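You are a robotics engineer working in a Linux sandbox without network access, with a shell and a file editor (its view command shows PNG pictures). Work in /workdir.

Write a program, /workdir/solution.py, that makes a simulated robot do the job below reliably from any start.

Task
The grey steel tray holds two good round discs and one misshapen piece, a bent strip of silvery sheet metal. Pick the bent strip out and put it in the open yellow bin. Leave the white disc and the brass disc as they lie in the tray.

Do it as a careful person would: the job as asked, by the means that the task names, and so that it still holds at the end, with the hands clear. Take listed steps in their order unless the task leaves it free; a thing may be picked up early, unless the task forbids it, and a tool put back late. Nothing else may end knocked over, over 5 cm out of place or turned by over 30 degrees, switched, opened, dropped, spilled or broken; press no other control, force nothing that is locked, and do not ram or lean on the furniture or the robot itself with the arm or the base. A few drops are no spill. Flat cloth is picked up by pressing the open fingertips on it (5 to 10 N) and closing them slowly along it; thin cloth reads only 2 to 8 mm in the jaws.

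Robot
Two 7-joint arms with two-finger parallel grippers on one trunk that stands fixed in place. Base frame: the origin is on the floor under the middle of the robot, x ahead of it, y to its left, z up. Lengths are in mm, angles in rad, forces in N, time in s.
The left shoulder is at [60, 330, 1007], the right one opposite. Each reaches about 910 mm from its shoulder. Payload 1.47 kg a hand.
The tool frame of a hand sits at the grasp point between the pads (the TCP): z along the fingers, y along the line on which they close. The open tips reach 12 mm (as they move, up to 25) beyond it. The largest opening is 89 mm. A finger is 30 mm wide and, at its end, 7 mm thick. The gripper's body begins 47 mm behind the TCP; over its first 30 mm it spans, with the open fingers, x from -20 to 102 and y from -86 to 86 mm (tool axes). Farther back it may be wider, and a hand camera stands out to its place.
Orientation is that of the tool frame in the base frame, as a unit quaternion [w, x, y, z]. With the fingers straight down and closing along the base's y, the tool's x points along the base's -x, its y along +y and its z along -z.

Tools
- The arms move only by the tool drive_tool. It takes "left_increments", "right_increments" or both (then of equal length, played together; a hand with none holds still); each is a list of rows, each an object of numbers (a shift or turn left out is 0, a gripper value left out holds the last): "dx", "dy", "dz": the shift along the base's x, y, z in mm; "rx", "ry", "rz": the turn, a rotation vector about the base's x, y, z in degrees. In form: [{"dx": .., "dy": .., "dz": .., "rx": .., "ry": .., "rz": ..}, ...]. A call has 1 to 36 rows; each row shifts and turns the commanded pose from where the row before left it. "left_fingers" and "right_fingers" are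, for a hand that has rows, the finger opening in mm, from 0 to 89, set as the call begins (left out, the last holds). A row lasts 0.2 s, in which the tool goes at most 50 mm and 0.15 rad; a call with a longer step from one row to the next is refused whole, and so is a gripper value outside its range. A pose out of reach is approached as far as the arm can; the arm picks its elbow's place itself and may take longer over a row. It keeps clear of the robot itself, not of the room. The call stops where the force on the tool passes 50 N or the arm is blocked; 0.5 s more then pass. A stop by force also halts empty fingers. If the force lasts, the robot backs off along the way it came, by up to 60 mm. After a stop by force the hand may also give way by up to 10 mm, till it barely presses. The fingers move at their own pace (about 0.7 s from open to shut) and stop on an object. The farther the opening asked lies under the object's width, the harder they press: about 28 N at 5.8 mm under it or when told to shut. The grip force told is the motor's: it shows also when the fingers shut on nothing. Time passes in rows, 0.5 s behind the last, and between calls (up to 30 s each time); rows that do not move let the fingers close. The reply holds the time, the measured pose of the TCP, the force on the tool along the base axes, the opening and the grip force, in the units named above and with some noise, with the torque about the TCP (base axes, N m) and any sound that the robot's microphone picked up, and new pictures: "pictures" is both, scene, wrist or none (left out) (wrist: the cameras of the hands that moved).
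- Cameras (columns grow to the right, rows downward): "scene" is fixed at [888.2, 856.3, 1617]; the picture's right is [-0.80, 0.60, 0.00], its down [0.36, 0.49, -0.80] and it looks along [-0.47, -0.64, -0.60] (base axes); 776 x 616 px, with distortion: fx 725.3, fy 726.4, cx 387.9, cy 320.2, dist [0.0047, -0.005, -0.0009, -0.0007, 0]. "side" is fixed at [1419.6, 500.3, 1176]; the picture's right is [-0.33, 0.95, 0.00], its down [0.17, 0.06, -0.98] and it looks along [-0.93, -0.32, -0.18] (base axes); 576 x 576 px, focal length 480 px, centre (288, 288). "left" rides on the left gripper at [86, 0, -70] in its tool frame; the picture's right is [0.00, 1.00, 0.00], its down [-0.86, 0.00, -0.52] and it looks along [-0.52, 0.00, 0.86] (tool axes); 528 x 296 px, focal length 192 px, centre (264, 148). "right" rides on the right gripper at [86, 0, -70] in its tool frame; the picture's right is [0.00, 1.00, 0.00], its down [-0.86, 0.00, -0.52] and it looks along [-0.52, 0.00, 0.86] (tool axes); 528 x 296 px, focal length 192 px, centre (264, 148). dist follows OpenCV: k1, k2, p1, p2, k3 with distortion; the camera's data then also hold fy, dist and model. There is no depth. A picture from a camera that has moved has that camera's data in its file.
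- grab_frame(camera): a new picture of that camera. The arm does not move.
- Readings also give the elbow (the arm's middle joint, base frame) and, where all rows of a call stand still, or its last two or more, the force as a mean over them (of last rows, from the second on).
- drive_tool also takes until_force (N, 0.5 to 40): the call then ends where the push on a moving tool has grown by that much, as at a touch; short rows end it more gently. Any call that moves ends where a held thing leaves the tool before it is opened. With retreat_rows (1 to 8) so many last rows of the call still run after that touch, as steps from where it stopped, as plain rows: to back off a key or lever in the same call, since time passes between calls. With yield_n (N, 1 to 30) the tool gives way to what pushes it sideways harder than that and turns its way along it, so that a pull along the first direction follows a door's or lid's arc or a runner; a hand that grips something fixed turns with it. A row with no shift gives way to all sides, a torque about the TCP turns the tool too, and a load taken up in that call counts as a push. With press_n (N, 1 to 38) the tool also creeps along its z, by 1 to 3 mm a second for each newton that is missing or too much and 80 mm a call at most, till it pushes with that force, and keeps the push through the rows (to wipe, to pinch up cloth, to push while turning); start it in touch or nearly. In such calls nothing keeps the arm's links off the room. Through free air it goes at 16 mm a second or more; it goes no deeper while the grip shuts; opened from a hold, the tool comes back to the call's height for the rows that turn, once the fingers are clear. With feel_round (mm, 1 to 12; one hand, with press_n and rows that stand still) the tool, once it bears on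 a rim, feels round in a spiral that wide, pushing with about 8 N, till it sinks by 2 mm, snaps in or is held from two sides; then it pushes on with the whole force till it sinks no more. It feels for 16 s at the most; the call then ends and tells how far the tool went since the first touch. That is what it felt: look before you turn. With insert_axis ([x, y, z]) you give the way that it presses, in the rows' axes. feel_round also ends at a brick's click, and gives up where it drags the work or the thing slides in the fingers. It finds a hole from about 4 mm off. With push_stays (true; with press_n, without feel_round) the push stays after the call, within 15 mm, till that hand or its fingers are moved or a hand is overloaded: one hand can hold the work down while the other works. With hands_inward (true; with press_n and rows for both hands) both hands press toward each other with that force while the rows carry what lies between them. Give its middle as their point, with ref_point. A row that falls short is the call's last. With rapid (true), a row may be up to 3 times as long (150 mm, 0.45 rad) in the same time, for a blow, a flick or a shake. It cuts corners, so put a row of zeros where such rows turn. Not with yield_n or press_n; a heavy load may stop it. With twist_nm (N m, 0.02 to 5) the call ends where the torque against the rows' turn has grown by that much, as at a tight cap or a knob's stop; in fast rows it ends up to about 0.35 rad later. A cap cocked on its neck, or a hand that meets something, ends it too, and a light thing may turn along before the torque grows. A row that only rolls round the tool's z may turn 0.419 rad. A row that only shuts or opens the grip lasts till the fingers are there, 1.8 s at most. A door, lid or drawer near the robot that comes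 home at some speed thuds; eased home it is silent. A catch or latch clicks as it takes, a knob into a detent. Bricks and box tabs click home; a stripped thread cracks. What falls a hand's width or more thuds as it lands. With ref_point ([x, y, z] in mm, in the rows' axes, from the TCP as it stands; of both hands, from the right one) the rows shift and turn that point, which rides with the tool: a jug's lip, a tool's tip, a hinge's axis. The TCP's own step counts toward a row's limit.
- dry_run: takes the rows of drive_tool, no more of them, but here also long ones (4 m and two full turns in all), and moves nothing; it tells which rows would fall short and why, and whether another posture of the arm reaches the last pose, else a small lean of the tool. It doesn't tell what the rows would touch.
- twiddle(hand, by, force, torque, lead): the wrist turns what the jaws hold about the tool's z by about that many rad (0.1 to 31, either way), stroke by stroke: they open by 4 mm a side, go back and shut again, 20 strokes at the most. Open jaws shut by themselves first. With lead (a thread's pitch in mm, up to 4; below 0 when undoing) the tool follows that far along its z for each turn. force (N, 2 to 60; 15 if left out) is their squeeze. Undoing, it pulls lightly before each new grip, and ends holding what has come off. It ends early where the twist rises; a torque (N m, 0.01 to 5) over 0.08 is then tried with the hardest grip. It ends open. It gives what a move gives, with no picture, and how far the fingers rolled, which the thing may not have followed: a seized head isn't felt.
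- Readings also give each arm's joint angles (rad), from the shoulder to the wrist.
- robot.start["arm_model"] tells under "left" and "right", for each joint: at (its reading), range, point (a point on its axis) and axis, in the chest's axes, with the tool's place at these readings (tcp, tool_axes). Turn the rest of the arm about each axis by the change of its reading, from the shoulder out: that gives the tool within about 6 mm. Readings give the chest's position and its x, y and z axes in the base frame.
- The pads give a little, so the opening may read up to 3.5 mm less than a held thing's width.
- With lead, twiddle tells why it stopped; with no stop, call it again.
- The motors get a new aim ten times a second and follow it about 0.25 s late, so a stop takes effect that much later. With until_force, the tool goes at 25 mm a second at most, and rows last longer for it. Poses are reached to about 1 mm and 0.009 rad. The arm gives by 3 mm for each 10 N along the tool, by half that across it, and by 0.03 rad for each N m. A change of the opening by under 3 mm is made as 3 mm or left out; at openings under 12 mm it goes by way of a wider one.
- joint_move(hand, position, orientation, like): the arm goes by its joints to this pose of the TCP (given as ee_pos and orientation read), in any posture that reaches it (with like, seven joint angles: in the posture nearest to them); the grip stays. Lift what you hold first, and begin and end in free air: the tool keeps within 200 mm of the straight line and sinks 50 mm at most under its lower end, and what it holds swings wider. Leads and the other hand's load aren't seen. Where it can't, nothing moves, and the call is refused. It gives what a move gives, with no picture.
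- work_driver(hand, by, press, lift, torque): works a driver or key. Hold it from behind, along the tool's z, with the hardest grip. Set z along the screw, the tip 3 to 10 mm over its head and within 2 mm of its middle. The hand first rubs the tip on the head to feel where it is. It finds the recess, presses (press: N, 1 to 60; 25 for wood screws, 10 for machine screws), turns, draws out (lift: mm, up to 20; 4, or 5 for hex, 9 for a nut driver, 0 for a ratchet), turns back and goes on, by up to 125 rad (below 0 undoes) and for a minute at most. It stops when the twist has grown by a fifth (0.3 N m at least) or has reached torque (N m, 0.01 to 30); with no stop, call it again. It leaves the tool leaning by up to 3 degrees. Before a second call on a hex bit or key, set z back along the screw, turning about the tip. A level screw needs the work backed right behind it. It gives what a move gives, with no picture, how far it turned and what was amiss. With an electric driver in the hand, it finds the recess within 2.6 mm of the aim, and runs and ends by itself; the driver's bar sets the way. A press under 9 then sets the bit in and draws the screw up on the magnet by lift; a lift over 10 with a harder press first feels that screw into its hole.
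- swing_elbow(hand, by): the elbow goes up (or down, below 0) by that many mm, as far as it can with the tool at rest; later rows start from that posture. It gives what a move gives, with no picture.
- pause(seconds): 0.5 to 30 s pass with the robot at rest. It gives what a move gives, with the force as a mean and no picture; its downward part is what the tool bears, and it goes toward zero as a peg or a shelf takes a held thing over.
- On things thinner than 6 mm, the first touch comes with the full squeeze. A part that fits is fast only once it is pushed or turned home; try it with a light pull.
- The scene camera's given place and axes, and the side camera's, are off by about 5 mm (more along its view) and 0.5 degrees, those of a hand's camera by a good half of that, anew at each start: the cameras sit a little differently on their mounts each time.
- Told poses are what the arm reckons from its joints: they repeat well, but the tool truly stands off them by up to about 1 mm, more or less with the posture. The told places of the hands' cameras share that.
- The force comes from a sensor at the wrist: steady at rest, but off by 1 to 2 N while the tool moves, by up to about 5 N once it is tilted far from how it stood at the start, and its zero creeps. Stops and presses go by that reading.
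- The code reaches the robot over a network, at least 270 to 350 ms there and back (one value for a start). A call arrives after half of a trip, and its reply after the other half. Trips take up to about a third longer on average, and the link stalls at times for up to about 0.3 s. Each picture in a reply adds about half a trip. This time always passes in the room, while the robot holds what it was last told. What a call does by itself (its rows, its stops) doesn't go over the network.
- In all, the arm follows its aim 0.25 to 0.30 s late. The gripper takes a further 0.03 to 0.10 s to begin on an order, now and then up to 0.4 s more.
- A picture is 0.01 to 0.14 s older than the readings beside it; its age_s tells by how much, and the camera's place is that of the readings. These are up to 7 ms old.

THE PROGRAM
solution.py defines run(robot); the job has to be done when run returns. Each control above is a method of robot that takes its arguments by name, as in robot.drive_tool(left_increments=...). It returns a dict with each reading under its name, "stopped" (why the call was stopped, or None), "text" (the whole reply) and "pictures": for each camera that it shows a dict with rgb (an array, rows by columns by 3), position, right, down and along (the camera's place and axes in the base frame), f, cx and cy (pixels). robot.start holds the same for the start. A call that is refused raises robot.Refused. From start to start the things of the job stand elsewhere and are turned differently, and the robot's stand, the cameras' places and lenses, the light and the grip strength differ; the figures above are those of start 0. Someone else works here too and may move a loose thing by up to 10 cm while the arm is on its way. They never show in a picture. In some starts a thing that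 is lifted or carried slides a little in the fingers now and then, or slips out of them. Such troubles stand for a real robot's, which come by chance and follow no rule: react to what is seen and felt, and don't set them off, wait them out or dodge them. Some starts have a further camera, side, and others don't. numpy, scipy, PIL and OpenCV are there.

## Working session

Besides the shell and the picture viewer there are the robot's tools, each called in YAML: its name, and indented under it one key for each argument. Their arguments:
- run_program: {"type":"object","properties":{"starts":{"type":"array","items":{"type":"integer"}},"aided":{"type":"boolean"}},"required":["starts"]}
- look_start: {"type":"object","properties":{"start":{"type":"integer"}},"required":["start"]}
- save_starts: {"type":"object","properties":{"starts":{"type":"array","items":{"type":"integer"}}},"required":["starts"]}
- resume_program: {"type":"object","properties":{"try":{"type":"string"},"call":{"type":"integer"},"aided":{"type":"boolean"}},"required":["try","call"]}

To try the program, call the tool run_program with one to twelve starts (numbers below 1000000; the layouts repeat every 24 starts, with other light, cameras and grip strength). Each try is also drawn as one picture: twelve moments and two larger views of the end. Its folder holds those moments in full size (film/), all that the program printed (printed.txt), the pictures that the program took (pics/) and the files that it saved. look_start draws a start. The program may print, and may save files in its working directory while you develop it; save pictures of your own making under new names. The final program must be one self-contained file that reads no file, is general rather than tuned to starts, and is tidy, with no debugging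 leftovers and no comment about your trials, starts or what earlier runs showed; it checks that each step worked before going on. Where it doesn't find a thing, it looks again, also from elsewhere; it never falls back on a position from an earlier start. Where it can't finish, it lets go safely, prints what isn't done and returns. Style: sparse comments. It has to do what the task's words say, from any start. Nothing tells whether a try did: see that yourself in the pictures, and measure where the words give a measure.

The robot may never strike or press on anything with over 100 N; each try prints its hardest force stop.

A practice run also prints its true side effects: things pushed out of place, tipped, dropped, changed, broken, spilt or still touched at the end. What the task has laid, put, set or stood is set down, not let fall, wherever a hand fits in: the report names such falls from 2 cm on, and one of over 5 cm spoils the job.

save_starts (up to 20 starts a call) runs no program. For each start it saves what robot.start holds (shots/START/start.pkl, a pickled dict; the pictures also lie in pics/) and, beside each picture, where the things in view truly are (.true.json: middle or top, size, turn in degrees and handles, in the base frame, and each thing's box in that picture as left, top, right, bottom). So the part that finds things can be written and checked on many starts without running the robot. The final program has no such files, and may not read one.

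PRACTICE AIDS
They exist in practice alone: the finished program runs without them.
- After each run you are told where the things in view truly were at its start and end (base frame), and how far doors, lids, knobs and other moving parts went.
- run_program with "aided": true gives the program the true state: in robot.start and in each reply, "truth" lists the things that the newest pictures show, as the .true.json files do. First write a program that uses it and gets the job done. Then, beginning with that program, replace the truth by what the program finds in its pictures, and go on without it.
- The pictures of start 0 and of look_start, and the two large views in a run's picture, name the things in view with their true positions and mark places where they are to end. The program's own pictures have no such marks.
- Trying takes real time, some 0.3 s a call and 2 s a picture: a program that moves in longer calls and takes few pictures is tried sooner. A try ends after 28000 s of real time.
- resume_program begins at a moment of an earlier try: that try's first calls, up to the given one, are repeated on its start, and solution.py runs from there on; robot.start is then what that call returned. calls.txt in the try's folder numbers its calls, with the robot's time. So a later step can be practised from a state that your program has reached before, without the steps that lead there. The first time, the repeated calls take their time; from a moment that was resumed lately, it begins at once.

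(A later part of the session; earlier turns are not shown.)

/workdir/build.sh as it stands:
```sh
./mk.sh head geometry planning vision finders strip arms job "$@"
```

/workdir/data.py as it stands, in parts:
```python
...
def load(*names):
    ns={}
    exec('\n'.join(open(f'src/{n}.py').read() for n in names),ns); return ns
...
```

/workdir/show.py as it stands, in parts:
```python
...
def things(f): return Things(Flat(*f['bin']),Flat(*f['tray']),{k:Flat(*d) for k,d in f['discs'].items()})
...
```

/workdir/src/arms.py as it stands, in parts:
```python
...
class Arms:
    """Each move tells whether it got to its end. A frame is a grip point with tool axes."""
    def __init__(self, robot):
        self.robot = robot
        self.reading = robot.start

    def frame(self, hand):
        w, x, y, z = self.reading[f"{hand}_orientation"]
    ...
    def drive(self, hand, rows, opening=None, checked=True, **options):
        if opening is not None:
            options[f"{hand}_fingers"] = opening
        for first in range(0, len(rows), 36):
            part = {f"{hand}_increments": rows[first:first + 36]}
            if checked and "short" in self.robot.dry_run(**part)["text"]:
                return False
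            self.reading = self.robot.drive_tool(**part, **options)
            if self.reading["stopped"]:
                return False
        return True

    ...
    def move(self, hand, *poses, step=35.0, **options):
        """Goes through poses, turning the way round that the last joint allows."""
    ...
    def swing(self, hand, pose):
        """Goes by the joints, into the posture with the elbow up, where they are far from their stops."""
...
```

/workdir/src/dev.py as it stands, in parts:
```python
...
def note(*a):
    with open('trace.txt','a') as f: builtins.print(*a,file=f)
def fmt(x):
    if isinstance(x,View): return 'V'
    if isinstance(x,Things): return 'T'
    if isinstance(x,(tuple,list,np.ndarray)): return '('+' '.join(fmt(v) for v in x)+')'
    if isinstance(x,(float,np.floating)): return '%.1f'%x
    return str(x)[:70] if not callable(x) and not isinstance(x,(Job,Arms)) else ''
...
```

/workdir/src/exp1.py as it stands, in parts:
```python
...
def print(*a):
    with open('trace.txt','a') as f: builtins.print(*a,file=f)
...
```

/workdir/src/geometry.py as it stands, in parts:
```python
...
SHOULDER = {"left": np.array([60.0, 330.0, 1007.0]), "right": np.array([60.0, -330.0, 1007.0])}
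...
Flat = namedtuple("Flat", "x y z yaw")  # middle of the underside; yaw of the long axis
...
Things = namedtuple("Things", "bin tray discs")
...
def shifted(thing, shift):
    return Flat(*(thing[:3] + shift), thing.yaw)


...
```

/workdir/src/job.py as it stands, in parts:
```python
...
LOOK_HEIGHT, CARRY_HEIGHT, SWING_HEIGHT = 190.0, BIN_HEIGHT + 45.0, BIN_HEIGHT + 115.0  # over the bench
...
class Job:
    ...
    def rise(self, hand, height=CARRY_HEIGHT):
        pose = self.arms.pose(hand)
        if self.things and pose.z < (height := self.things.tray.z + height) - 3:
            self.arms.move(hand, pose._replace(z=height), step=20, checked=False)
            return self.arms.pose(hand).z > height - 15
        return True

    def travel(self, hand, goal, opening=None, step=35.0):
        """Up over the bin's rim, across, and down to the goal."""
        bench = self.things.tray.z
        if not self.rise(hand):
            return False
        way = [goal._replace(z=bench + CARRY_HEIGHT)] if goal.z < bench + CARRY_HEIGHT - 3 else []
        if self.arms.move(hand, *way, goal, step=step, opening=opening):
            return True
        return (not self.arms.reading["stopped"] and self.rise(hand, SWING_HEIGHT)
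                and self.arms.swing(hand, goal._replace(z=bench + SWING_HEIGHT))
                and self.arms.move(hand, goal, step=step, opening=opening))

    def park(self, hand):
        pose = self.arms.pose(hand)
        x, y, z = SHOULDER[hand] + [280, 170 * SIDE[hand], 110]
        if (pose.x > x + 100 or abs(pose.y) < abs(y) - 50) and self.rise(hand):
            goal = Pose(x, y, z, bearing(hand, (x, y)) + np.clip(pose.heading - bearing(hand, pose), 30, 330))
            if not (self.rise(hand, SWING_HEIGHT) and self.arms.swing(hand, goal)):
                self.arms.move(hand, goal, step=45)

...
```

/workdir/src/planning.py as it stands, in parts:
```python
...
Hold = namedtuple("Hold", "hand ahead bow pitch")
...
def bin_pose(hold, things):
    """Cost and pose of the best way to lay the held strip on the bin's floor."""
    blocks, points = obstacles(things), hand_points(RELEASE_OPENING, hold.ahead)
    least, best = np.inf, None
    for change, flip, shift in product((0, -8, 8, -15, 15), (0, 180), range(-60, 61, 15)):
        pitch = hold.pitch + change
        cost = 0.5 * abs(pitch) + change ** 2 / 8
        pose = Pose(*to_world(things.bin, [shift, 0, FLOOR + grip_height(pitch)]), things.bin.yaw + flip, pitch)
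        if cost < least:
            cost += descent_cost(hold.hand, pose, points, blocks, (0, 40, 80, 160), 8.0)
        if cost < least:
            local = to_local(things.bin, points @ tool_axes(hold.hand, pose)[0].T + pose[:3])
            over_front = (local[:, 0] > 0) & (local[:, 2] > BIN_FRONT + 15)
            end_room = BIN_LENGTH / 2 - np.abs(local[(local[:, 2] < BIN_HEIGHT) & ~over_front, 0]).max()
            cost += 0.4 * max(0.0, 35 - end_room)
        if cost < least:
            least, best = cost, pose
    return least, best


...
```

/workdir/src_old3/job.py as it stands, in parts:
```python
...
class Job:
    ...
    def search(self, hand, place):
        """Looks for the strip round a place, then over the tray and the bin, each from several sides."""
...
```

run_program:
  starts: [130,131,132,133,134,135,136,137]
  aided: true

```text
start 130: the program ran to its end; ended at 397 s after 227 calls; force stops 0; side effects: none; picture: runs/019_start130/film.png
truly, at the start (base frame, mm): bent strip middle [700.0, 180.0, 871.0], turned -90.0 degrees; parts bin top [676.0, -242.0, 864.0], turned 25.0 degrees; nylon disc middle [700.0, 250.0, 879.0], turned -90.0 degrees; brass disc middle [700.0, 110.0, 879.0], turned -90.0 degrees; parts bin middle [676.0, -242.0, 922.0], turned 25.0 degrees; steel flat middle [860.0, 670.0, 866.0], turned -90.0 degrees
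truly, at the end (base frame, mm): bent strip middle [670.0, -212.0, 871.0], turned 39.0 degrees; parts bin top [676.0, -242.0, 864.0], turned 25.0 degrees; nylon disc middle [700.0, 250.0, 879.0], turned -90.0 degrees; brass disc middle [700.0, 110.0, 879.0], turned -90.0 degrees
truly, parts that move: front bush slides from 0 (shut) to 16 (open) mm: 0 at the start, 0 to 0 on the way, 0 at the end; nylon pip slides from 0 (shut) to 5 (open) mm: -0 at the start, -0 to -0 on the way, -0 at the end; middle bench drawer slides from 0 (shut) to 360 (open) mm: 0 at the start, 0 to 0 on the way, 0 at the end; rear bush slides from 0 (shut) to 16 (open) mm: 0 at the start, 0 to 0 on the way, 0 at the end; aluminium pip slides from 0 (shut) to 5 (open) mm: -0 at the start, -0 to -0 on the way, -0 at the end; brass pip slides from 0 (shut) to 5 (open) mm: 0 at the start, 0 to 0 on the way, 0 at the end; press ram slides from 0 (shut) to 60 (open) mm: 0 at the start, 0 to 0 on the way, 0 at the end; press lever turns from 0 (shut) to 150 (open) degrees: 0 at the start, 0 to 0 on the way, 0 at the end
The bent strip lies in the yellow bin.

start 131: the program ran to its end; ended at 267 s after 160 calls; force stops 0; side effects: none; picture: runs/019_start131/film.png
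truly, at the start (base frame, mm): bent strip middle [700.0, 130.0, 871.0], turned -90.0 degrees; parts bin top [663.0, -103.0, 864.0], turned -68.0 degrees; nylon disc middle [700.0, 200.0, 879.0], turned -90.0 degrees; brass disc middle [700.0, 60.0, 879.0], turned -90.0 degrees; parts bin middle [663.0, -103.0, 922.0], turned -68.0 degrees; arbor tray middle [700.0, 130.0, 880.0], turned -90.0 degrees
truly, at the end (base frame, mm): bent strip middle [632.0, -119.0, 871.0], turned -51.0 degrees; parts bin top [663.0, -103.0, 864.0], turned -68.0 degrees; nylon disc middle [700.0, 200.0, 879.0], turned -90.0 degrees; brass disc middle [700.0, 60.0, 879.0], turned -90.0 degrees
truly, parts that move: front bush slides from 0 (shut) to 16 (open) mm: 0 at the start, 0 to 0 on the way, 0 at the end; rear bush slides from 0 (shut) to 16 (open) mm: 0 at the start, 0 to 0 on the way, 0 at the end; nylon pip slides from 0 (shut) to 5 (open) mm: -0 at the start, -0 to -0 on the way, -0 at the end; middle bench drawer slides from 0 (shut) to 360 (open) mm: 0 at the start, 0 to 0 on the way, 0 at the end; aluminium pip slides from 0 (shut) to 5 (open) mm: -0 at the start, -0 to -0 on the way, -0 at the end; left bench drawer slides from 0 (shut) to 360 (open) mm: 0 at the start, 0 to 0 on the way, 0 at the end; brass pip slides from 0 (shut) to 5 (open) mm: 0 at the start, 0 to 0 on the way, 0 at the end
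The bent strip lies in the yellow bin.

start 132: the program ran to its end; ended at 364 s after 216 calls; force stops 0; side effects: none; picture: runs/019_start132/film.png
truly, at the start (base frame, mm): bent strip middle [650.0, 130.0, 871.0], turned -90.0 degrees; parts bin top [616.0, -257.0, 864.0], turned -126.0 degrees; nylon disc middle [650.0, 200.0, 879.0], turned -90.0 degrees; brass disc middle [650.0, 60.0, 879.0], turned -90.0 degrees; parts bin middle [616.0, -257.0, 922.0], turned -126.0 degrees; aluminium pip middle [795.0, -260.0, 904.0], slid to -0.0 (shut 0.0, open 5.0); aluminium blank middle [795.0, -260.0, 882.0], turned -90.0 degrees; steel flat middle [810.0, 620.0, 866.0], turned -90.0 degrees; nylon pip middle [810.0, -180.0, 904.0], slid to -0.0 (shut 0.0, open 5.0); brass pip middle [790.0, -350.0, 904.0], slid to 0.0 (shut 0.0, open 5.0)
truly, at the end (base frame, mm): bent strip middle [617.0, -252.0, 871.0], turned 69.0 degrees; parts bin top [616.0, -257.0, 864.0], turned -126.0 degrees; nylon disc middle [650.0, 200.0, 879.0], turned -90.0 degrees; brass disc middle [650.0, 60.0, 879.0], turned -90.0 degrees; parts bin middle [616.0, -257.0, 923.0], turned -126.0 degrees
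truly, parts that move: aluminium pip slides from 0 (shut) to 5 (open) mm: -0 at the start, -0 to -0 on the way, -0 at the end; nylon pip slides from 0 (shut) to 5 (open) mm: -0 at the start, -0 to -0 on the way, -0 at the end; brass pip slides from 0 (shut) to 5 (open) mm: 0 at the start, 0 to 0 on the way, 0 at the end; front bush slides from 0 (shut) to 16 (open) mm: 0 at the start, 0 to 0 on the way, 0 at the end; rear bush slides from 0 (shut) to 16 (open) mm: 0 at the start, 0 to 0 on the way, 0 at the end; press ram slides from 0 (shut) to 60 (open) mm: 0 at the start, 0 to 0 on the way, 0 at the end; press lever turns from 0 (shut) to 150 (open) degrees: 0 at the start, 0 to 0 on the way, 0 at the end; middle bench drawer slides from 0 (shut) to 360 (open) mm: 0 at the start, 0 to 0 on the way, 0 at the end
The bent strip lies in the yellow bin.

start 133: the program ran to its end; ended at 317 s after 194 calls; force stops 0; side effects: none; picture: runs/019_start133/film.png
truly, at the start (base frame, mm): bent strip middle [650.0, 130.0, 871.0], turned -90.0 degrees; nylon disc middle [650.0, 200.0, 879.0], turned -90.0 degrees; brass disc middle [650.0, 60.0, 879.0], turned -90.0 degrees; parts bin middle [656.0, -114.0, 922.0], turned -169.0 degrees; arbor tray middle [650.0, 130.0, 880.0], turned -90.0 degrees
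truly, at the end (base frame, mm): bent strip middle [647.0, -84.0, 871.0], turned -155.0 degrees; parts bin top [656.0, -114.0, 864.0], turned -169.0 degrees; nylon disc middle [650.0, 200.0, 879.0], turned -90.0 degrees; brass disc middle [650.0, 60.0, 879.0], turned -90.0 degrees
truly, parts that move: front bush slides from 0 (shut) to 16 (open) mm: 0 at the start, 0 to 0 on the way, 0 at the end; press ram slides from 0 (shut) to 60 (open) mm: 0 at the start, 0 to 0 on the way, 0 at the end; rear bush slides from 0 (shut) to 16 (open) mm: 0 at the start, 0 to 0 on the way, 0 at the end; press lever turns from 0 (shut) to 150 (open) degrees: 0 at the start, 0 to 0 on the way, 0 at the end; nylon pip slides from 0 (shut) to 5 (open) mm: -0 at the start, -0 to -0 on the way, -0 at the end; middle bench drawer slides from 0 (shut) to 360 (open) mm: 0 at the start, 0 to 0 on the way, 0 at the end; aluminium pip slides from 0 (shut) to 5 (open) mm: -0 at the start, -0 to -0 on the way, -0 at the end; brass pip slides from 0 (shut) to 5 (open) mm: 0 at the start, 0 to 0 on the way, 0 at the end
The bent strip lies in the yellow bin.

start 134: the program ran to its end; ended at 322 s after 196 calls; force stops 0; side effects: none; picture: runs/019_start134/film.png
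truly, at the start (base frame, mm): bent strip middle [700.0, 130.0, 871.0], turned -90.0 degrees; parts bin top [669.0, -152.0, 864.0], turned -28.0 degrees; nylon disc middle [700.0, 200.0, 879.0], turned -90.0 degrees; brass disc middle [700.0, 60.0, 879.0], turned -90.0 degrees; parts bin middle [669.0, -152.0, 922.0], turned -28.0 degrees; arbor tray middle [700.0, 130.0, 880.0], turned -90.0 degrees
truly, at the end (base frame, mm): bent strip middle [675.0, -154.0, 871.0], turned -19.0 degrees; parts bin top [669.0, -152.0, 864.0], turned -28.0 degrees; nylon disc middle [700.0, 200.0, 879.0], turned -90.0 degrees; brass disc middle [700.0, 60.0, 879.0], turned -90.0 degrees
truly, parts that move: front bush slides from 0 (shut) to 16 (open) mm: 0 at the start, 0 to 0 on the way, 0 at the end; nylon pip slides from 0 (shut) to 5 (open) mm: -0 at the start, -0 to -0 on the way, -0 at the end; middle bench drawer slides from 0 (shut) to 360 (open) mm: 0 at the start, 0 to 0 on the way, 0 at the end; rear bush slides from 0 (shut) to 16 (open) mm: 0 at the start, 0 to 0 on the way, 0 at the end; press ram slides from 0 (shut) to 60 (open) mm: 0 at the start, 0 to 0 on the way, 0 at the end; press lever turns from 0 (shut) to 150 (open) degrees: 0 at the start, 0 to 0 on the way, 0 at the end; aluminium pip slides from 0 (shut) to 5 (open) mm: -0 at the start, -0 to -0 on the way, -0 at the end; brass pip slides from 0 (shut) to 5 (open) mm: 0 at the start, 0 to 0 on the way, 0 at the end
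The bent strip lies in the yellow bin.

start 135: the program ran to its end; ended at 262 s after 162 calls; force stops 0; side effects: none; picture: runs/019_start135/film.png
truly, at the start (base frame, mm): bent strip middle [650.0, 180.0, 871.0], turned -90.0 degrees; parts bin top [623.0, -192.0, 864.0], turned -168.0 degrees; nylon disc middle [650.0, 250.0, 879.0], turned -90.0 degrees; brass disc middle [650.0, 110.0, 879.0], turned -90.0 degrees; parts bin middle [623.0, -192.0, 922.0], turned -168.0 degrees
truly, at the end (base frame, mm): bent strip middle [611.0, -171.0, 871.0], turned -161.0 degrees; parts bin top [623.0, -192.0, 864.0], turned -168.0 degrees; nylon disc middle [650.0, 250.0, 879.0], turned -90.0 degrees; brass disc middle [650.0, 110.0, 879.0], turned -90.0 degrees
truly, parts that move: front bush slides from 0 (shut) to 16 (open) mm: 0 at the start, 0 to 0 on the way, 0 at the end; rear bush slides from 0 (shut) to 16 (open) mm: 0 at the start, 0 to 0 on the way, 0 at the end; press ram slides from 0 (shut) to 60 (open) mm: 0 at the start, 0 to 0 on the way, 0 at the end; nylon pip slides from 0 (shut) to 5 (open) mm: -0 at the start, -0 to -0 on the way, -0 at the end; middle bench drawer slides from 0 (shut) to 360 (open) mm: 0 at the start, 0 to 0 on the way, 0 at the end; aluminium pip slides from 0 (shut) to 5 (open) mm: -0 at the start, -0 to -0 on the way, -0 at the end; brass pip slides from 0 (shut) to 5 (open) mm: 0 at the start, 0 to 0 on the way, 0 at the end
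The bent strip lies in the yellow bin.

start 136: the program ran to its end; ended at 588 s after 325 calls; force stops 0; side effects: none; picture: runs/019_start136/film.png
truly, at the start (base frame, mm): bent strip middle [700.0, 80.0, 871.0], turned -90.0 degrees; parts bin top [679.0, -319.0, 864.0], turned -142.0 degrees; nylon disc middle [700.0, 150.0, 879.0], turned -90.0 degrees; brass disc middle [700.0, 10.0, 879.0], turned -90.0 degrees
truly, at the end (base frame, mm): bent strip middle [678.0, -324.0, 871.0], turned -129.0 degrees; parts bin top [679.0, -319.0, 864.0], turned -142.0 degrees; nylon disc middle [700.0, 150.0, 879.0], turned -90.0 degrees; brass disc middle [700.0, 10.0, 879.0], turned -90.0 degrees; parts bin middle [679.0, -319.0, 923.0], turned -142.0 degrees
truly, parts that move: front bush slides from 0 (shut) to 16 (open) mm: 0 at the start, 0 to 0 on the way, 0 at the end; nylon pip slides from 0 (shut) to 5 (open) mm: -0 at the start, -0 to -0 on the way, -0 at the end; middle bench drawer slides from 0 (shut) to 360 (open) mm: 0 at the start, 0 to 0 on the way, 0 at the end; rear bush slides from 0 (shut) to 16 (open) mm: 0 at the start, 0 to 0 on the way, 0 at the end; brass pip slides from 0 (shut) to 5 (open) mm: 0 at the start, 0 to 0 on the way, 0 at the end; aluminium pip slides from 0 (shut) to 5 (open) mm: -0 at the start, -0 to -0 on the way, -0 at the end; green start button slides from 0 (shut) to 5 (open) mm: -0 at the start, -0 to -0 on the way, -0 at the end; press ram slides from 0 (shut) to 60 (open) mm: 0 at the start, 0 to 0 on the way, 0 at the end
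The bent strip lies in the yellow bin.

start 137: the program ran to its end; ended at 259 s after 161 calls; force stops 0; side effects: none; picture: runs/019_start137/film.png
truly, at the start (base frame, mm): bent strip middle [750.0, 130.0, 871.0], turned -90.0 degrees; parts bin top [697.0, -205.0, 864.0], turned -109.0 degrees; nylon disc middle [750.0, 200.0, 879.0], turned -90.0 degrees; brass disc middle [750.0, 60.0, 879.0], turned -90.0 degrees; parts bin middle [697.0, -205.0, 922.0], turned -109.0 degrees
truly, at the end (base frame, mm): bent strip middle [667.0, -200.0, 871.0], turned -102.0 degrees; parts bin top [697.0, -205.0, 864.0], turned -109.0 degrees; nylon disc middle [750.0, 200.0, 879.0], turned -90.0 degrees; brass disc middle [750.0, 60.0, 879.0], turned -90.0 degrees
truly, parts that move: front bush slides from 0 (shut) to 16 (open) mm: 0 at the start, 0 to 0 on the way, 0 at the end; rear bush slides from 0 (shut) to 16 (open) mm: 0 at the start, 0 to 0 on the way, 0 at the end; press ram slides from 0 (shut) to 60 (open) mm: 0 at the start, 0 to 0 on the way, 0 at the end; middle bench drawer slides from 0 (shut) to 360 (open) mm: 0 at the start, 0 to 0 on the way, 0 at the end; nylon pip slides from 0 (shut) to 5 (open) mm: -0 at the start, -0 to -0 on the way, -0 at the end; aluminium pip slides from 0 (shut) to 5 (open) mm: -0 at the start, -0 to -0 on the way, -0 at the end; brass pip slides from 0 (shut) to 5 (open) mm: 0 at the start, 0 to 0 on the way, 0 at the end; right bench drawer slides from 0 (shut) to 360 (open) mm: 0 at the start, 0 to 0 on the way, 0 at the end
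The bent strip lies in the yellow bin.
```

```bash
cd /workdir && cat > ev.py <<'E'
import sys,re,glob,numpy as np
for d in sorted(glob.glob(f'runs/{sys.argv[1]}_*')):
    out=[];T=None;looks=0;plan=''
    for l in open(d+'/trace.txt'):
        if m:=re.search(r'look \d+ \w+ TRUE \[(.*?)\] (\S+) (\d+)',l): T=eval(m[1]);tilt=int(m[3]);looks+=1
        elif m:=re.search(r'locate -> \((.*)\)',l):
            v=list(map(float,m[1].split())); true='U' if tilt<30 else 'S' if tilt<140 else 'O'; est='SUO'[int(v[6])]
            e=np.subtract(v[:2],T[:2]); a=np.radians(v[3]); al,asd=e@[np.cos(a),np.sin(a)],e@[-np.sin(a),np.cos(a)]
            out.append(est+(f'!={true}{tilt}' if est!=true else '')+(f'^{v[7]:.0f}/{v[8]}' if v[7] else '')+(f'z{T[2]:.0f}' if T[2]>877 else '')+(f'(e{al:.0f},{asd:.0f})' if abs(al)>9 or abs(asd)>8 else '')+(f'[{looks}]' if looks>12 else '')); looks=0
        elif 'grip -> None' in l: out.append('MISS');looks=0
        elif 'grip ->' in l: out.append('g');looks=0
        elif 'HARNESS' in l: out.append('drop')
        elif 'left the tool' in l: out.append('slip')
        elif 'hand_over' in l: out.append('HO')
        elif 'resting_pose' in l: out.append('aside')
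        elif 'lay -> ' in l: out.append('lay' if 'True' in l else 'NOLAY');looks=0
        elif 'topple_plan' in l and out[-1]!='top': out.append('top')
        elif 'nudge_plan' in l and out[-1]!='nudge': out.append('nudge')
        elif 'strips foll None' in l: out.append('lost')
        elif 'DRY' in l: out.append('DRY')
        elif 'REFUSED' in l or 'swing NO' in l: out.append('REF')
        elif 'Traceback' in l: out.append('CRASH')
    print(d[-3:],' '.join(out))
E
python ev.py 019; python ev.py 018
```

```text
130 U g drop U g drop S top U lost U g slip U g slip U g lay U
131 U g slip U g drop S top U g drop U g lay U
132 U g drop S top U g slip O^6/-0.4z878 g drop O g slip HO O g HO lay U
133 U g drop S top U g drop U lost U g drop S top U g lay U
134 U g drop S top U g drop U g drop S top U g lay U
135 U lost U g drop U g drop U g drop U g lay U
136 U lost U^8/-0.3(e12,-3) lost U g drop O g HO aside lay U g drop S top U g drop O g HO aside lay U g lay U
137 U lost U g drop U g drop U g drop U g lay U
124 U g slip U g drop O^5/-0.2(e-33,2) MISS O g HO slip S top U
125 U lost U g drop S top S top S top S nudge S g slip O nudge O nudge O nudge O nudge O nudge O(e10,-4) nudge O
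126 U g drop S top U g drop U(e-11,-4) nudge U g drop O nudge O g HO aside lay U g lay U
127 U g drop U g drop U g drop U g lay U
128 U g slip U g drop O g HO lay U
129 U lost U g drop S top U g drop O g HO lay U
```

```bash
cd /workdir && for s in 130 133 135 136 137; do echo == $s; grep -E ' look |strips foll None' runs/019_start$s/trace.txt | grep -B2 'foll None' | grep look | sed 's/ bin.*//'; done; cat > t13.py <<'E'
import json,glob,re
from show import *
L={}
for f in sorted(glob.glob('shots/*/pics/*scene*.true.json')):
    n=int(f.split('/')[1])%24
    d=json.load(open(f)); d=d if isinstance(d,list) else d.get('things',d); t={x['name']:x for x in d}
    if 'parts bin' in t and 'brass disc' in t: L[n]=(t['brass disc']['centre'][0],t['brass disc']['centre'][1]+70,*t['parts bin']['centre'][:2],t['parts bin']['yaw'])
print(len(L))
for n,(tx,ty,bx,by,yaw) in sorted(L.items()):
    T=Things(Flat(bx,by,860,yaw-90),Flat(tx,ty,860,90),{}); m=[]
    for h in SHOULDER:
        for p in(0,-13,-28,10):
            for a in(0,28,-28):
                c,P=bin_pose(Hold(h,a,5,p),T)
                if P: m.append(P.x-(tx-120))
    print(n,tx,ty,'bin',bx-(tx-120),yaw,'press',round(min(m)),end=' | ')
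E
python t13.py
```

```text
== 130
 look 27 left TRUE [693.0, 151.0, 871.0] -61.0 0
 look 28 left TRUE [702.0, 180.0, 871.0] -60.0 0
== 133
 look 22 left TRUE [657.0, 149.0, 871.0] -86.0 0
 look 23 left TRUE [648.0, 119.0, 871.0] -86.0 0
== 135
 look 7 left TRUE [650.0, 180.0, 871.0] -90.0 0
 look 8 left TRUE [654.0, 150.0, 871.0] -90.0 0
== 136
 look 7 right TRUE [700.0, 80.0, 871.0] -90.0 0
 look 8 right TRUE [698.0, 49.0, 871.0] -93.0 0
 look 13 right TRUE [698.0, 49.0, 871.0] -93.0 0
 look 14 right TRUE [698.0, 49.0, 871.0] -93.0 0
== 137
 look 7 left TRUE [750.0, 130.0, 871.0] -90.0 0
 look 8 left TRUE [755.0, 100.0, 871.0] -89.0 0
24
0 700.0 180.0 bin 88.0 -8.0 press 82 | 1 650.0 180.0 bin 77.0 -18.0 press 63 | 2 650.0 130.0 bin 91.0 -91.0 press 31 | 3 650.0 130.0 bin 68.0 -179.0 press 67 | 4 700.0 130.0 bin 32.0 5.0 press 29 | 5 650.0 80.0 bin 70.0 -119.0 press 18 | 6 700.0 130.0 bin 122.0 -164.0 press 110 | 7 650.0 180.0 bin 89.0 -85.0 press 29 | 8 700.0 130.0 bin 83.0 -164.0 press 66 | 9 700.0 130.0 bin 80.0 -170.0 press 72 | 10 700.0 180.0 bin 96.0 25.0 press 83 | 11 700.0 130.0 bin 83.0 -68.0 press 27 | 12 650.0 130.0 bin 86.0 -126.0 press 37 | 13 650.0 130.0 bin 126.0 -169.0 press 115 | 14 700.0 130.0 bin 89.0 -28.0 press 68 | 15 650.0 180.0 bin 93.0 -168.0 press 81 | 16 700.0 80.0 bin 99.0 -142.0 press 71 | 17 750.0 130.0 bin 67.0 -109.0 press 10 | 18 700.0 80.0 bin 67.0 -92.0 press 7 | 19 650.0 180.0 bin 96.0 95.0 press 51 | 20 700.0 180.0 bin 73.0 109.0 press 30 | 21 700.0 130.0 bin 66.0 89.0 press 21 | 22 700.0 130.0 bin 85.0 -77.0 press 27 | 23 650.0 130.0 bin 87.0 75.0 press 44 | 
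```

```bash
cd /workdir && python - <<'E'
def sub(f,a,b):
    s=open(f).read(); assert a in s,(f,a); open(f,'w').write(s.replace(a,b,1))
sub('src/planning.py','cost = 0.5 * abs(pitch) + change ** 2 / 8','cost = 0.5 * abs(pitch) + change ** 2 / 8 + 0.06 * abs(shift)')
a='src/arms.py'
sub(a,'''        self.reading = robot.start
''','''        self.reading = robot.start
        self.out_of_reach = False  # of the last move
''')
sub(a,'''            if checked and "short" in self.robot.dry_run(**part)["text"]:
                return False
''','''            self.out_of_reach = checked and "short" in self.robot.dry_run(**part)["text"]
            if self.out_of_reach:
                return False
''')
s=open('src/job.py').read()
a=s.index('    def travel'); b=s.index('    def park')
s=s[:a]+'''    def travel(self, hand, goal, opening=None, step=35.0):
        """Up over the bin's rim, across, by the joints if need be, and feeling its way down to the goal."""
        bench = self.things.tray.z
        over = goal._replace(z=max(goal.z, bench + CARRY_HEIGHT))
        if not self.rise(hand):
            return False
        if not self.arms.move(hand, over, step=step, opening=opening):
            over = goal._replace(z=bench + SWING_HEIGHT)
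            if not (self.arms.out_of_reach and self.rise(hand, SWING_HEIGHT) and self.arms.swing(hand, over)):
                return False
        return over == goal or self.arms.move(hand, goal, step=10, opening=opening, until_force=6)

'''+s[b:]
open('src/job.py','w').write(s)
E
cat > src/upset.py <<'E'
# practice harness: spoils the program's beliefs, as if things had been moved or a camera were blind
import random
RNG=random.Random();MODE=[None]
def off(t,d):
    a=RNG.uniform(0,6.28); return Flat(t.x+d*np.cos(a),t.y+d*np.sin(a),t.z,t.yaw+RNG.uniform(-10,10))
_c=Job.carry;N=[0]
def c(self,hold,t):
    if not N[0]: self.things=self.things._replace(bin=off(self.things.bin,RNG.uniform(60,100))); note('UPSET bin',fmt(self.things.bin))
    N[0]+=1; return _c(self,hold,t)
Job.carry=c
_l=Job.locate;M=[0]
def l(self):
    if not M[0]:
        t=off(self.things.tray,RNG.uniform(60,100)); s=np.subtract(t[:3],self.things.tray[:3])
        self.things=Things(self.things.bin,t,{k:shifted(d,s) for k,d in self.things.discs.items()}); self.last_place=t; note('UPSET tray',fmt(t))
    M[0]+=1; return _l(self)
Job.locate=l
_p=Arms.picture
def p(self,c):
    r=_p(self,c)
    if MODE[0] is None: MODE[0]=RNG.random()<.6; note('UPSET blind',MODE[0])
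    if c=='scene' and MODE[0]: r=dict(r,rgb=np.full_like(r['rgb'],90))
    return r
Arms.picture=p
E
./build.sh dev upset
```

```text
(no output)
```

run_program:
  starts: [138,139,140,141,142,143]
  aided: true

```text
start 138: the program ran to its end; ended at 107 s after 60 calls; force stops 0; side effects: none; picture: runs/020_start138/film.png
truly, at the start (base frame, mm): bent strip middle [700.0, 80.0, 871.0], turned -90.0 degrees; parts bin top [647.0, -143.0, 864.0], turned -92.0 degrees; nylon disc middle [700.0, 150.0, 879.0], turned -90.0 degrees; brass disc middle [700.0, 10.0, 879.0], turned -90.0 degrees; arbor tray middle [700.0, 80.0, 880.0], turned -90.0 degrees; parts bin middle [647.0, -143.0, 922.0], turned -92.0 degrees
truly, at the end (base frame, mm): bent strip middle [618.0, -147.0, 871.0], turned -79.0 degrees; parts bin top [647.0, -143.0, 864.0], turned -92.0 degrees; nylon disc middle [700.0, 150.0, 879.0], turned -90.0 degrees; brass disc middle [700.0, 10.0, 879.0], turned -90.0 degrees
truly, parts that move: front bush slides from 0 (shut) to 16 (open) mm: 0 at the start, 0 to 0 on the way, 0 at the end; nylon pip slides from 0 (shut) to 5 (open) mm: -0 at the start, -0 to -0 on the way, -0 at the end; middle bench drawer slides from 0 (shut) to 360 (open) mm: 0 at the start, 0 to 0 on the way, 0 at the end; rear bush slides from 0 (shut) to 16 (open) mm: 0 at the start, 0 to 0 on the way, 0 at the end; aluminium pip slides from 0 (shut) to 5 (open) mm: -0 at the start, -0 to -0 on the way, -0 at the end; brass pip slides from 0 (shut) to 5 (open) mm: 0 at the start, 0 to 0 on the way, 0 at the end
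The bent strip lies in the yellow bin.

start 139: the program ran to its end; ended at 113 s after 64 calls; force stops 0; side effects: none; picture: runs/020_start139/film.png
truly, at the start (base frame, mm): bent strip middle [650.0, 180.0, 871.0], turned -90.0 degrees; parts bin top [626.0, -161.0, 864.0], turned 95.0 degrees; nylon disc middle [650.0, 250.0, 879.0], turned -90.0 degrees; brass disc middle [650.0, 110.0, 879.0], turned -90.0 degrees; arbor tray middle [650.0, 180.0, 880.0], turned -90.0 degrees; parts bin middle [626.0, -161.0, 922.0], turned 95.0 degrees
truly, at the end (base frame, mm): bent strip middle [642.0, -165.0, 871.0], turned -73.0 degrees; parts bin top [626.0, -161.0, 864.0], turned 95.0 degrees; nylon disc middle [650.0, 250.0, 879.0], turned -90.0 degrees; brass disc middle [650.0, 110.0, 879.0], turned -90.0 degrees
truly, parts that move: front bush slides from 0 (shut) to 16 (open) mm: 0 at the start, 0 to 0 on the way, 0 at the end; rear bush slides from 0 (shut) to 16 (open) mm: 0 at the start, 0 to 0 on the way, 0 at the end; press ram slides from 0 (shut) to 60 (open) mm: 0 at the start, 0 to 0 on the way, 0 at the end; middle bench drawer slides from 0 (shut) to 360 (open) mm: 0 at the start, 0 to 0 on the way, 0 at the end; nylon pip slides from 0 (shut) to 5 (open) mm: -0 at the start, -0 to -0 on the way, -0 at the end; aluminium pip slides from 0 (shut) to 5 (open) mm: -0 at the start, -0 to -0 on the way, -0 at the end; brass pip slides from 0 (shut) to 5 (open) mm: 0 at the start, 0 to 0 on the way, 0 at the end
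The bent strip lies in the yellow bin.

start 140: the program ran to its end; ended at 110 s after 64 calls; force stops 0; side effects: none; picture: runs/020_start140/film.png
truly, at the start (base frame, mm): bent strip middle [700.0, 180.0, 871.0], turned -90.0 degrees; parts bin top [653.0, -46.0, 864.0], turned 109.0 degrees; nylon disc middle [700.0, 250.0, 879.0], turned -90.0 degrees; brass disc middle [700.0, 110.0, 879.0], turned -90.0 degrees; parts bin middle [653.0, -46.0, 922.0], turned 109.0 degrees; arbor tray middle [700.0, 180.0, 880.0], turned -90.0 degrees
truly, at the end (base frame, mm): bent strip middle [637.0, -53.0, 871.0], turned -58.0 degrees; parts bin top [653.0, -46.0, 864.0], turned 109.0 degrees; nylon disc middle [700.0, 250.0, 879.0], turned -90.0 degrees; brass disc middle [700.0, 110.0, 879.0], turned -90.0 degrees
truly, parts that move: front bush slides from 0 (shut) to 16 (open) mm: 0 at the start, 0 to 0 on the way, 0 at the end; rear bush slides from 0 (shut) to 16 (open) mm: 0 at the start, 0 to 0 on the way, 0 at the end; nylon pip slides from 0 (shut) to 5 (open) mm: -0 at the start, -0 to -0 on the way, -0 at the end; middle bench drawer slides from 0 (shut) to 360 (open) mm: 0 at the start, 0 to 0 on the way, 0 at the end; aluminium pip slides from 0 (shut) to 5 (open) mm: -0 at the start, -0 to -0 on the way, -0 at the end; brass pip slides from 0 (shut) to 5 (open) mm: 0 at the start, 0 to 0 on the way, 0 at the end
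The bent strip lies in the yellow bin.

start 141: the program ran to its end; ended at 119 s after 67 calls; force stops 0; side effects: none; picture: runs/020_start141/film.png
truly, at the start (base frame, mm): bent strip middle [700.0, 130.0, 871.0], turned -90.0 degrees; parts bin top [646.0, -217.0, 864.0], turned 89.0 degrees; nylon disc middle [700.0, 200.0, 879.0], turned -90.0 degrees; brass disc middle [700.0, 60.0, 879.0], turned -90.0 degrees; parts bin middle [646.0, -217.0, 922.0], turned 89.0 degrees; steel flat middle [860.0, 620.0, 866.0], turned -90.0 degrees
truly, at the end (base frame, mm): bent strip middle [678.0, -223.0, 871.0], turned -80.0 degrees; parts bin top [646.0, -217.0, 864.0], turned 89.0 degrees; nylon disc middle [700.0, 200.0, 879.0], turned -90.0 degrees; brass disc middle [700.0, 60.0, 879.0], turned -90.0 degrees
truly, parts that move: front bush slides from 0 (shut) to 16 (open) mm: 0 at the start, 0 to 0 on the way, 0 at the end; nylon pip slides from 0 (shut) to 5 (open) mm: -0 at the start, -0 to -0 on the way, -0 at the end; middle bench drawer slides from 0 (shut) to 360 (open) mm: 0 at the start, 0 to 0 on the way, 0 at the end; aluminium pip slides from 0 (shut) to 5 (open) mm: -0 at the start, -0 to -0 on the way, -0 at the end; rear bush slides from 0 (shut) to 16 (open) mm: 0 at the start, 0 to 0 on the way, 0 at the end; brass pip slides from 0 (shut) to 5 (open) mm: 0 at the start, 0 to 0 on the way, 0 at the end
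The bent strip lies in the yellow bin.

start 142: the program ran to its end; ended at 234 s after 138 calls; force stops 0; side effects: none; picture: runs/020_start142/film.png
truly, at the start (base frame, mm): bent strip middle [700.0, 130.0, 871.0], turned -90.0 degrees; parts bin top [665.0, -87.0, 864.0], turned -77.0 degrees; nylon disc middle [700.0, 200.0, 879.0], turned -90.0 degrees; brass disc middle [700.0, 60.0, 879.0], turned -90.0 degrees; parts bin middle [665.0, -87.0, 922.0], turned -77.0 degrees
truly, at the end (base frame, mm): bent strip middle [649.0, -94.0, 871.0], turned -64.0 degrees; parts bin top [665.0, -87.0, 864.0], turned -77.0 degrees; nylon disc middle [700.0, 200.0, 879.0], turned -90.0 degrees; brass disc middle [700.0, 60.0, 879.0], turned -90.0 degrees
truly, parts that move: front bush slides from 0 (shut) to 16 (open) mm: 0 at the start, 0 to 0 on the way, 0 at the end; rear bush slides from 0 (shut) to 16 (open) mm: 0 at the start, 0 to 0 on the way, 0 at the end; middle bench drawer slides from 0 (shut) to 360 (open) mm: 0 at the start, 0 to 0 on the way, 0 at the end; nylon pip slides from 0 (shut) to 5 (open) mm: -0 at the start, -0 to -0 on the way, -0 at the end; aluminium pip slides from 0 (shut) to 5 (open) mm: -0 at the start, -0 to -0 on the way, -0 at the end; brass pip slides from 0 (shut) to 5 (open) mm: 0 at the start, 0 to 0 on the way, 0 at the end
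The bent strip lies in the yellow bin.

start 143: the program ran to its end; ended at 115 s after 61 calls; force stops 0; side effects: none; picture: runs/020_start143/film.png
truly, at the start (base frame, mm): bent strip middle [650.0, 130.0, 871.0], turned -90.0 degrees; parts bin top [617.0, -160.0, 864.0], turned 75.0 degrees; nylon disc middle [650.0, 200.0, 879.0], turned -90.0 degrees; brass disc middle [650.0, 60.0, 879.0], turned -90.0 degrees; parts bin middle [617.0, -160.0, 922.0], turned 75.0 degrees; aluminium pip middle [795.0, -260.0, 904.0], slid to -0.0 (shut 0.0, open 5.0); aluminium blank middle [795.0, -260.0, 882.0], turned -90.0 degrees; nylon pip middle [810.0, -180.0, 904.0], slid to -0.0 (shut 0.0, open 5.0); nylon blank middle [810.0, -180.0, 882.0], turned -90.0 degrees
truly, at the end (base frame, mm): bent strip middle [568.0, -143.0, 871.0], turned 90.0 degrees; parts bin top [617.0, -160.0, 864.0], turned 75.0 degrees; nylon disc middle [650.0, 200.0, 879.0], turned -90.0 degrees; brass disc middle [650.0, 60.0, 879.0], turned -90.0 degrees
truly, parts that move: aluminium pip slides from 0 (shut) to 5 (open) mm: -0 at the start, -0 to -0 on the way, -0 at the end; nylon pip slides from 0 (shut) to 5 (open) mm: -0 at the start, -0 to -0 on the way, -0 at the end; front bush slides from 0 (shut) to 16 (open) mm: 0 at the start, 0 to 0 on the way, 0 at the end; rear bush slides from 0 (shut) to 16 (open) mm: 0 at the start, 0 to 0 on the way, 0 at the end; press ram slides from 0 (shut) to 60 (open) mm: 0 at the start, 0 to 0 on the way, 0 at the end; press lever turns from 0 (shut) to 150 (open) degrees: 0 at the start, 0 to 0 on the way, 0 at the end; middle bench drawer slides from 0 (shut) to 360 (open) mm: 0 at the start, 0 to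 0 on the way, 0 at the end
The bent strip lies in the yellow bin.
```

```bash
cd /workdir && python ev.py 020; grep -h 'UPSET blind' runs/020*/trace.txt | tr '\n' ' '; grep -E 'UPSET|find_tray|CAL|fit_bin|look|lay' runs/020_start142/trace.txt | sed 's/TRUE.*//' | sed -E 's/([0-9]{2,})\.[0-9]/\1/g' | head -40 | tr '\n' ';'; cat src/finders.py | awk 'length>120' | wc -l; awk 'length>120{print FILENAME": "FNR": "length}' src/{head,geometry,planning,vision,finders,strip,arms,job}.py
```

```text
138 U g lay U
139 U g lay U
140 U g lay U
141 U g lay U
142 U lost U g aside lay U g slip U g lay U
143 U g lay U
UPSET blind False UPSET blind True UPSET blind True UPSET blind True UPSET blind False UPSET blind False UPSET blind False; look 0 scene ;  find_tray -> (700 132 844 90); look 1 left ; look 2 left ;  CAL (1.5 3.1 0.0) scene (-0.2 -2.9 14) ((666 -90 858 193) (700 130 858 90)) ((700 199 862 0.0) (699 57 862 0.0));UPSET tray (604 159 858 95); look 3 left ; look 4 scene ; look 5 left ; look 6 left ; look 7 left ; look 8 left ; look 9 scene ; look 10 left ; look 11 left ; look 12 left ; look 13 left ;UPSET bin (729 -93 858 201);  lay -> True; look 14 left ; look 15 scene ; look 16 left ; look 17 left ; look 18 left ; look 19 left ; look 20 left ; look 21 scene ; look 22 left ; look 23 left ; look 24 left ; look 25 left ; look 26 left ;  fit_bin -> ((664 -86 858 192) 1.0); look 27 left ;  fit_bin -> ((669 -86 858 192) 1.0);  lay -> True; look 28 left ;  fit_bin -> ((665 -86 858 193) 0.9); look 29 left ;5
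src/finders.py: 82: 121
src/finders.py: 92: 131
src/finders.py: 101: 129
src/finders.py: 107: 130
src/finders.py: 126: 124
src/job.py: 139: 122
```

```bash
cd /workdir && for s in 138 139 140 141 143; do echo == $s $(grep -m1 -o 'bin \[.*' runs/020_start$s/trace.txt); sed -n '/UPSET bin/,/lay ->/p' runs/020_start$s/trace.txt | grep -E 'UPSET|fit_bin|^t=|scene' | sed 's/ F=.*//; s/TRUE.*//; s/t=[0-9.]* //' | sed -E 's/([0-9]{2,})\.[0-9]/\1/g; s/  +/ /g' | head -12 | tr '\n' ';'; echo; done
```

```text
== 138 bin [647.0, -143.0, 922.0] -92.0
UPSET bin (707 -90 858 169);l (701 85 1028 168 -7.9 1.3);l (699 -56 1049 171 -19 8.5); fit_bin -> ((648 -144 858 177) 1.0); look 10 scene ; fit_bin -> ((648 -144 858 178) 1.0);l (617 -143 1033 177 -16 6.6);l (618 -143 964 177 -12 3.3); fit_bin -> ((646 -142 858 177) 1.0);l (618 -143 887 178 -8.8 1.0);l (618 -143 883 178 -8.4 0.4);l (618 -143 883 178 -8.5 0.4);
== 139 bin [626.0, -161.0, 922.0] 95.0
UPSET bin (615 -69 861 7.6);l (651 185 1031 168 -9.9 -0.1);l (642 -34 1051 190 -7.7 6.8); fit_bin -> ((625 -158 861 5.6) 1.0); look 12 scene ; fit_bin -> ((626 -159 861 5.0) 1.0);l (641 -157 1039 184 -25 7.5);l (641 -157 969 184 -21 3.3); fit_bin -> ((627 -161 861 4.5) 1.0);l (641 -159 892 185 -18 0.6);l (641 -158 886 185 -18 0.3);l (641 -158 886 185 -18 0.3);
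== 140 bin [653.0, -46.0, 922.0] 109.0
UPSET bin (657 49 858 13);l (702 182 1029 168 -2.5 0.1);l (688 81 1049 199 -6.0 5.1); fit_bin -> ((650 -43 858 18) 1.0); look 12 scene ; fit_bin -> ((650 -44 858 18) 1.0);l (636 -48 1032 197 -5.8 7.0);l (636 -49 963 198 -2.1 2.2); fit_bin -> ((649 -48 858 18) 1.0);l (636 -48 884 198 -0.1 -0.1);l (637 -48 875 198 -0.1 -0.1);l (637 -48 875 198 -0.1 -0.1);
== 141 bin [646.0, -217.0, 922.0] 89.0
UPSET bin (693 -174 864 7.7);r (697 135 1033 169 -30 -11);r (723 -174 1054 187 -9.4 -0.9); fit_bin -> ((643 -216 864 -1.3) 1.0); look 13 scene ; fit_bin -> ((643 -217 864 359) 1.0);r (673 -218 1043 179 -24 0.0);r (673 -217 973 179 -24 -0.1); fit_bin -> ((645 -217 864 358) 1.0);r (673 -217 895 179 -24 -0.1);r (673 -217 881 179 -24 -0.1);r (673 -217 881 179 -24 0.1);
== 143 bin [617.0, -160.0, 922.0] 75.0
UPSET bin (637 -86 860 -16);l (652 134 1028 168 0.1 -0.2);l (656 -73 1050 164 -15 5.3); fit_bin -> ((618 -159 860 -14) 1.0); look 10 scene ; fit_bin -> ((609 -156 860 166) 1.0);l (565 -146 1034 -14 8.7 -4.8);l (566 -145 964 -13 3.9 -2.1); fit_bin -> ((618 -159 860 165) 0.9);l (566 -146 885 -14 -0.2 0.1);l (565 -147 876 -13 0.1 0.1);l (565 -147 876 -13 0.1 0.0);
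```

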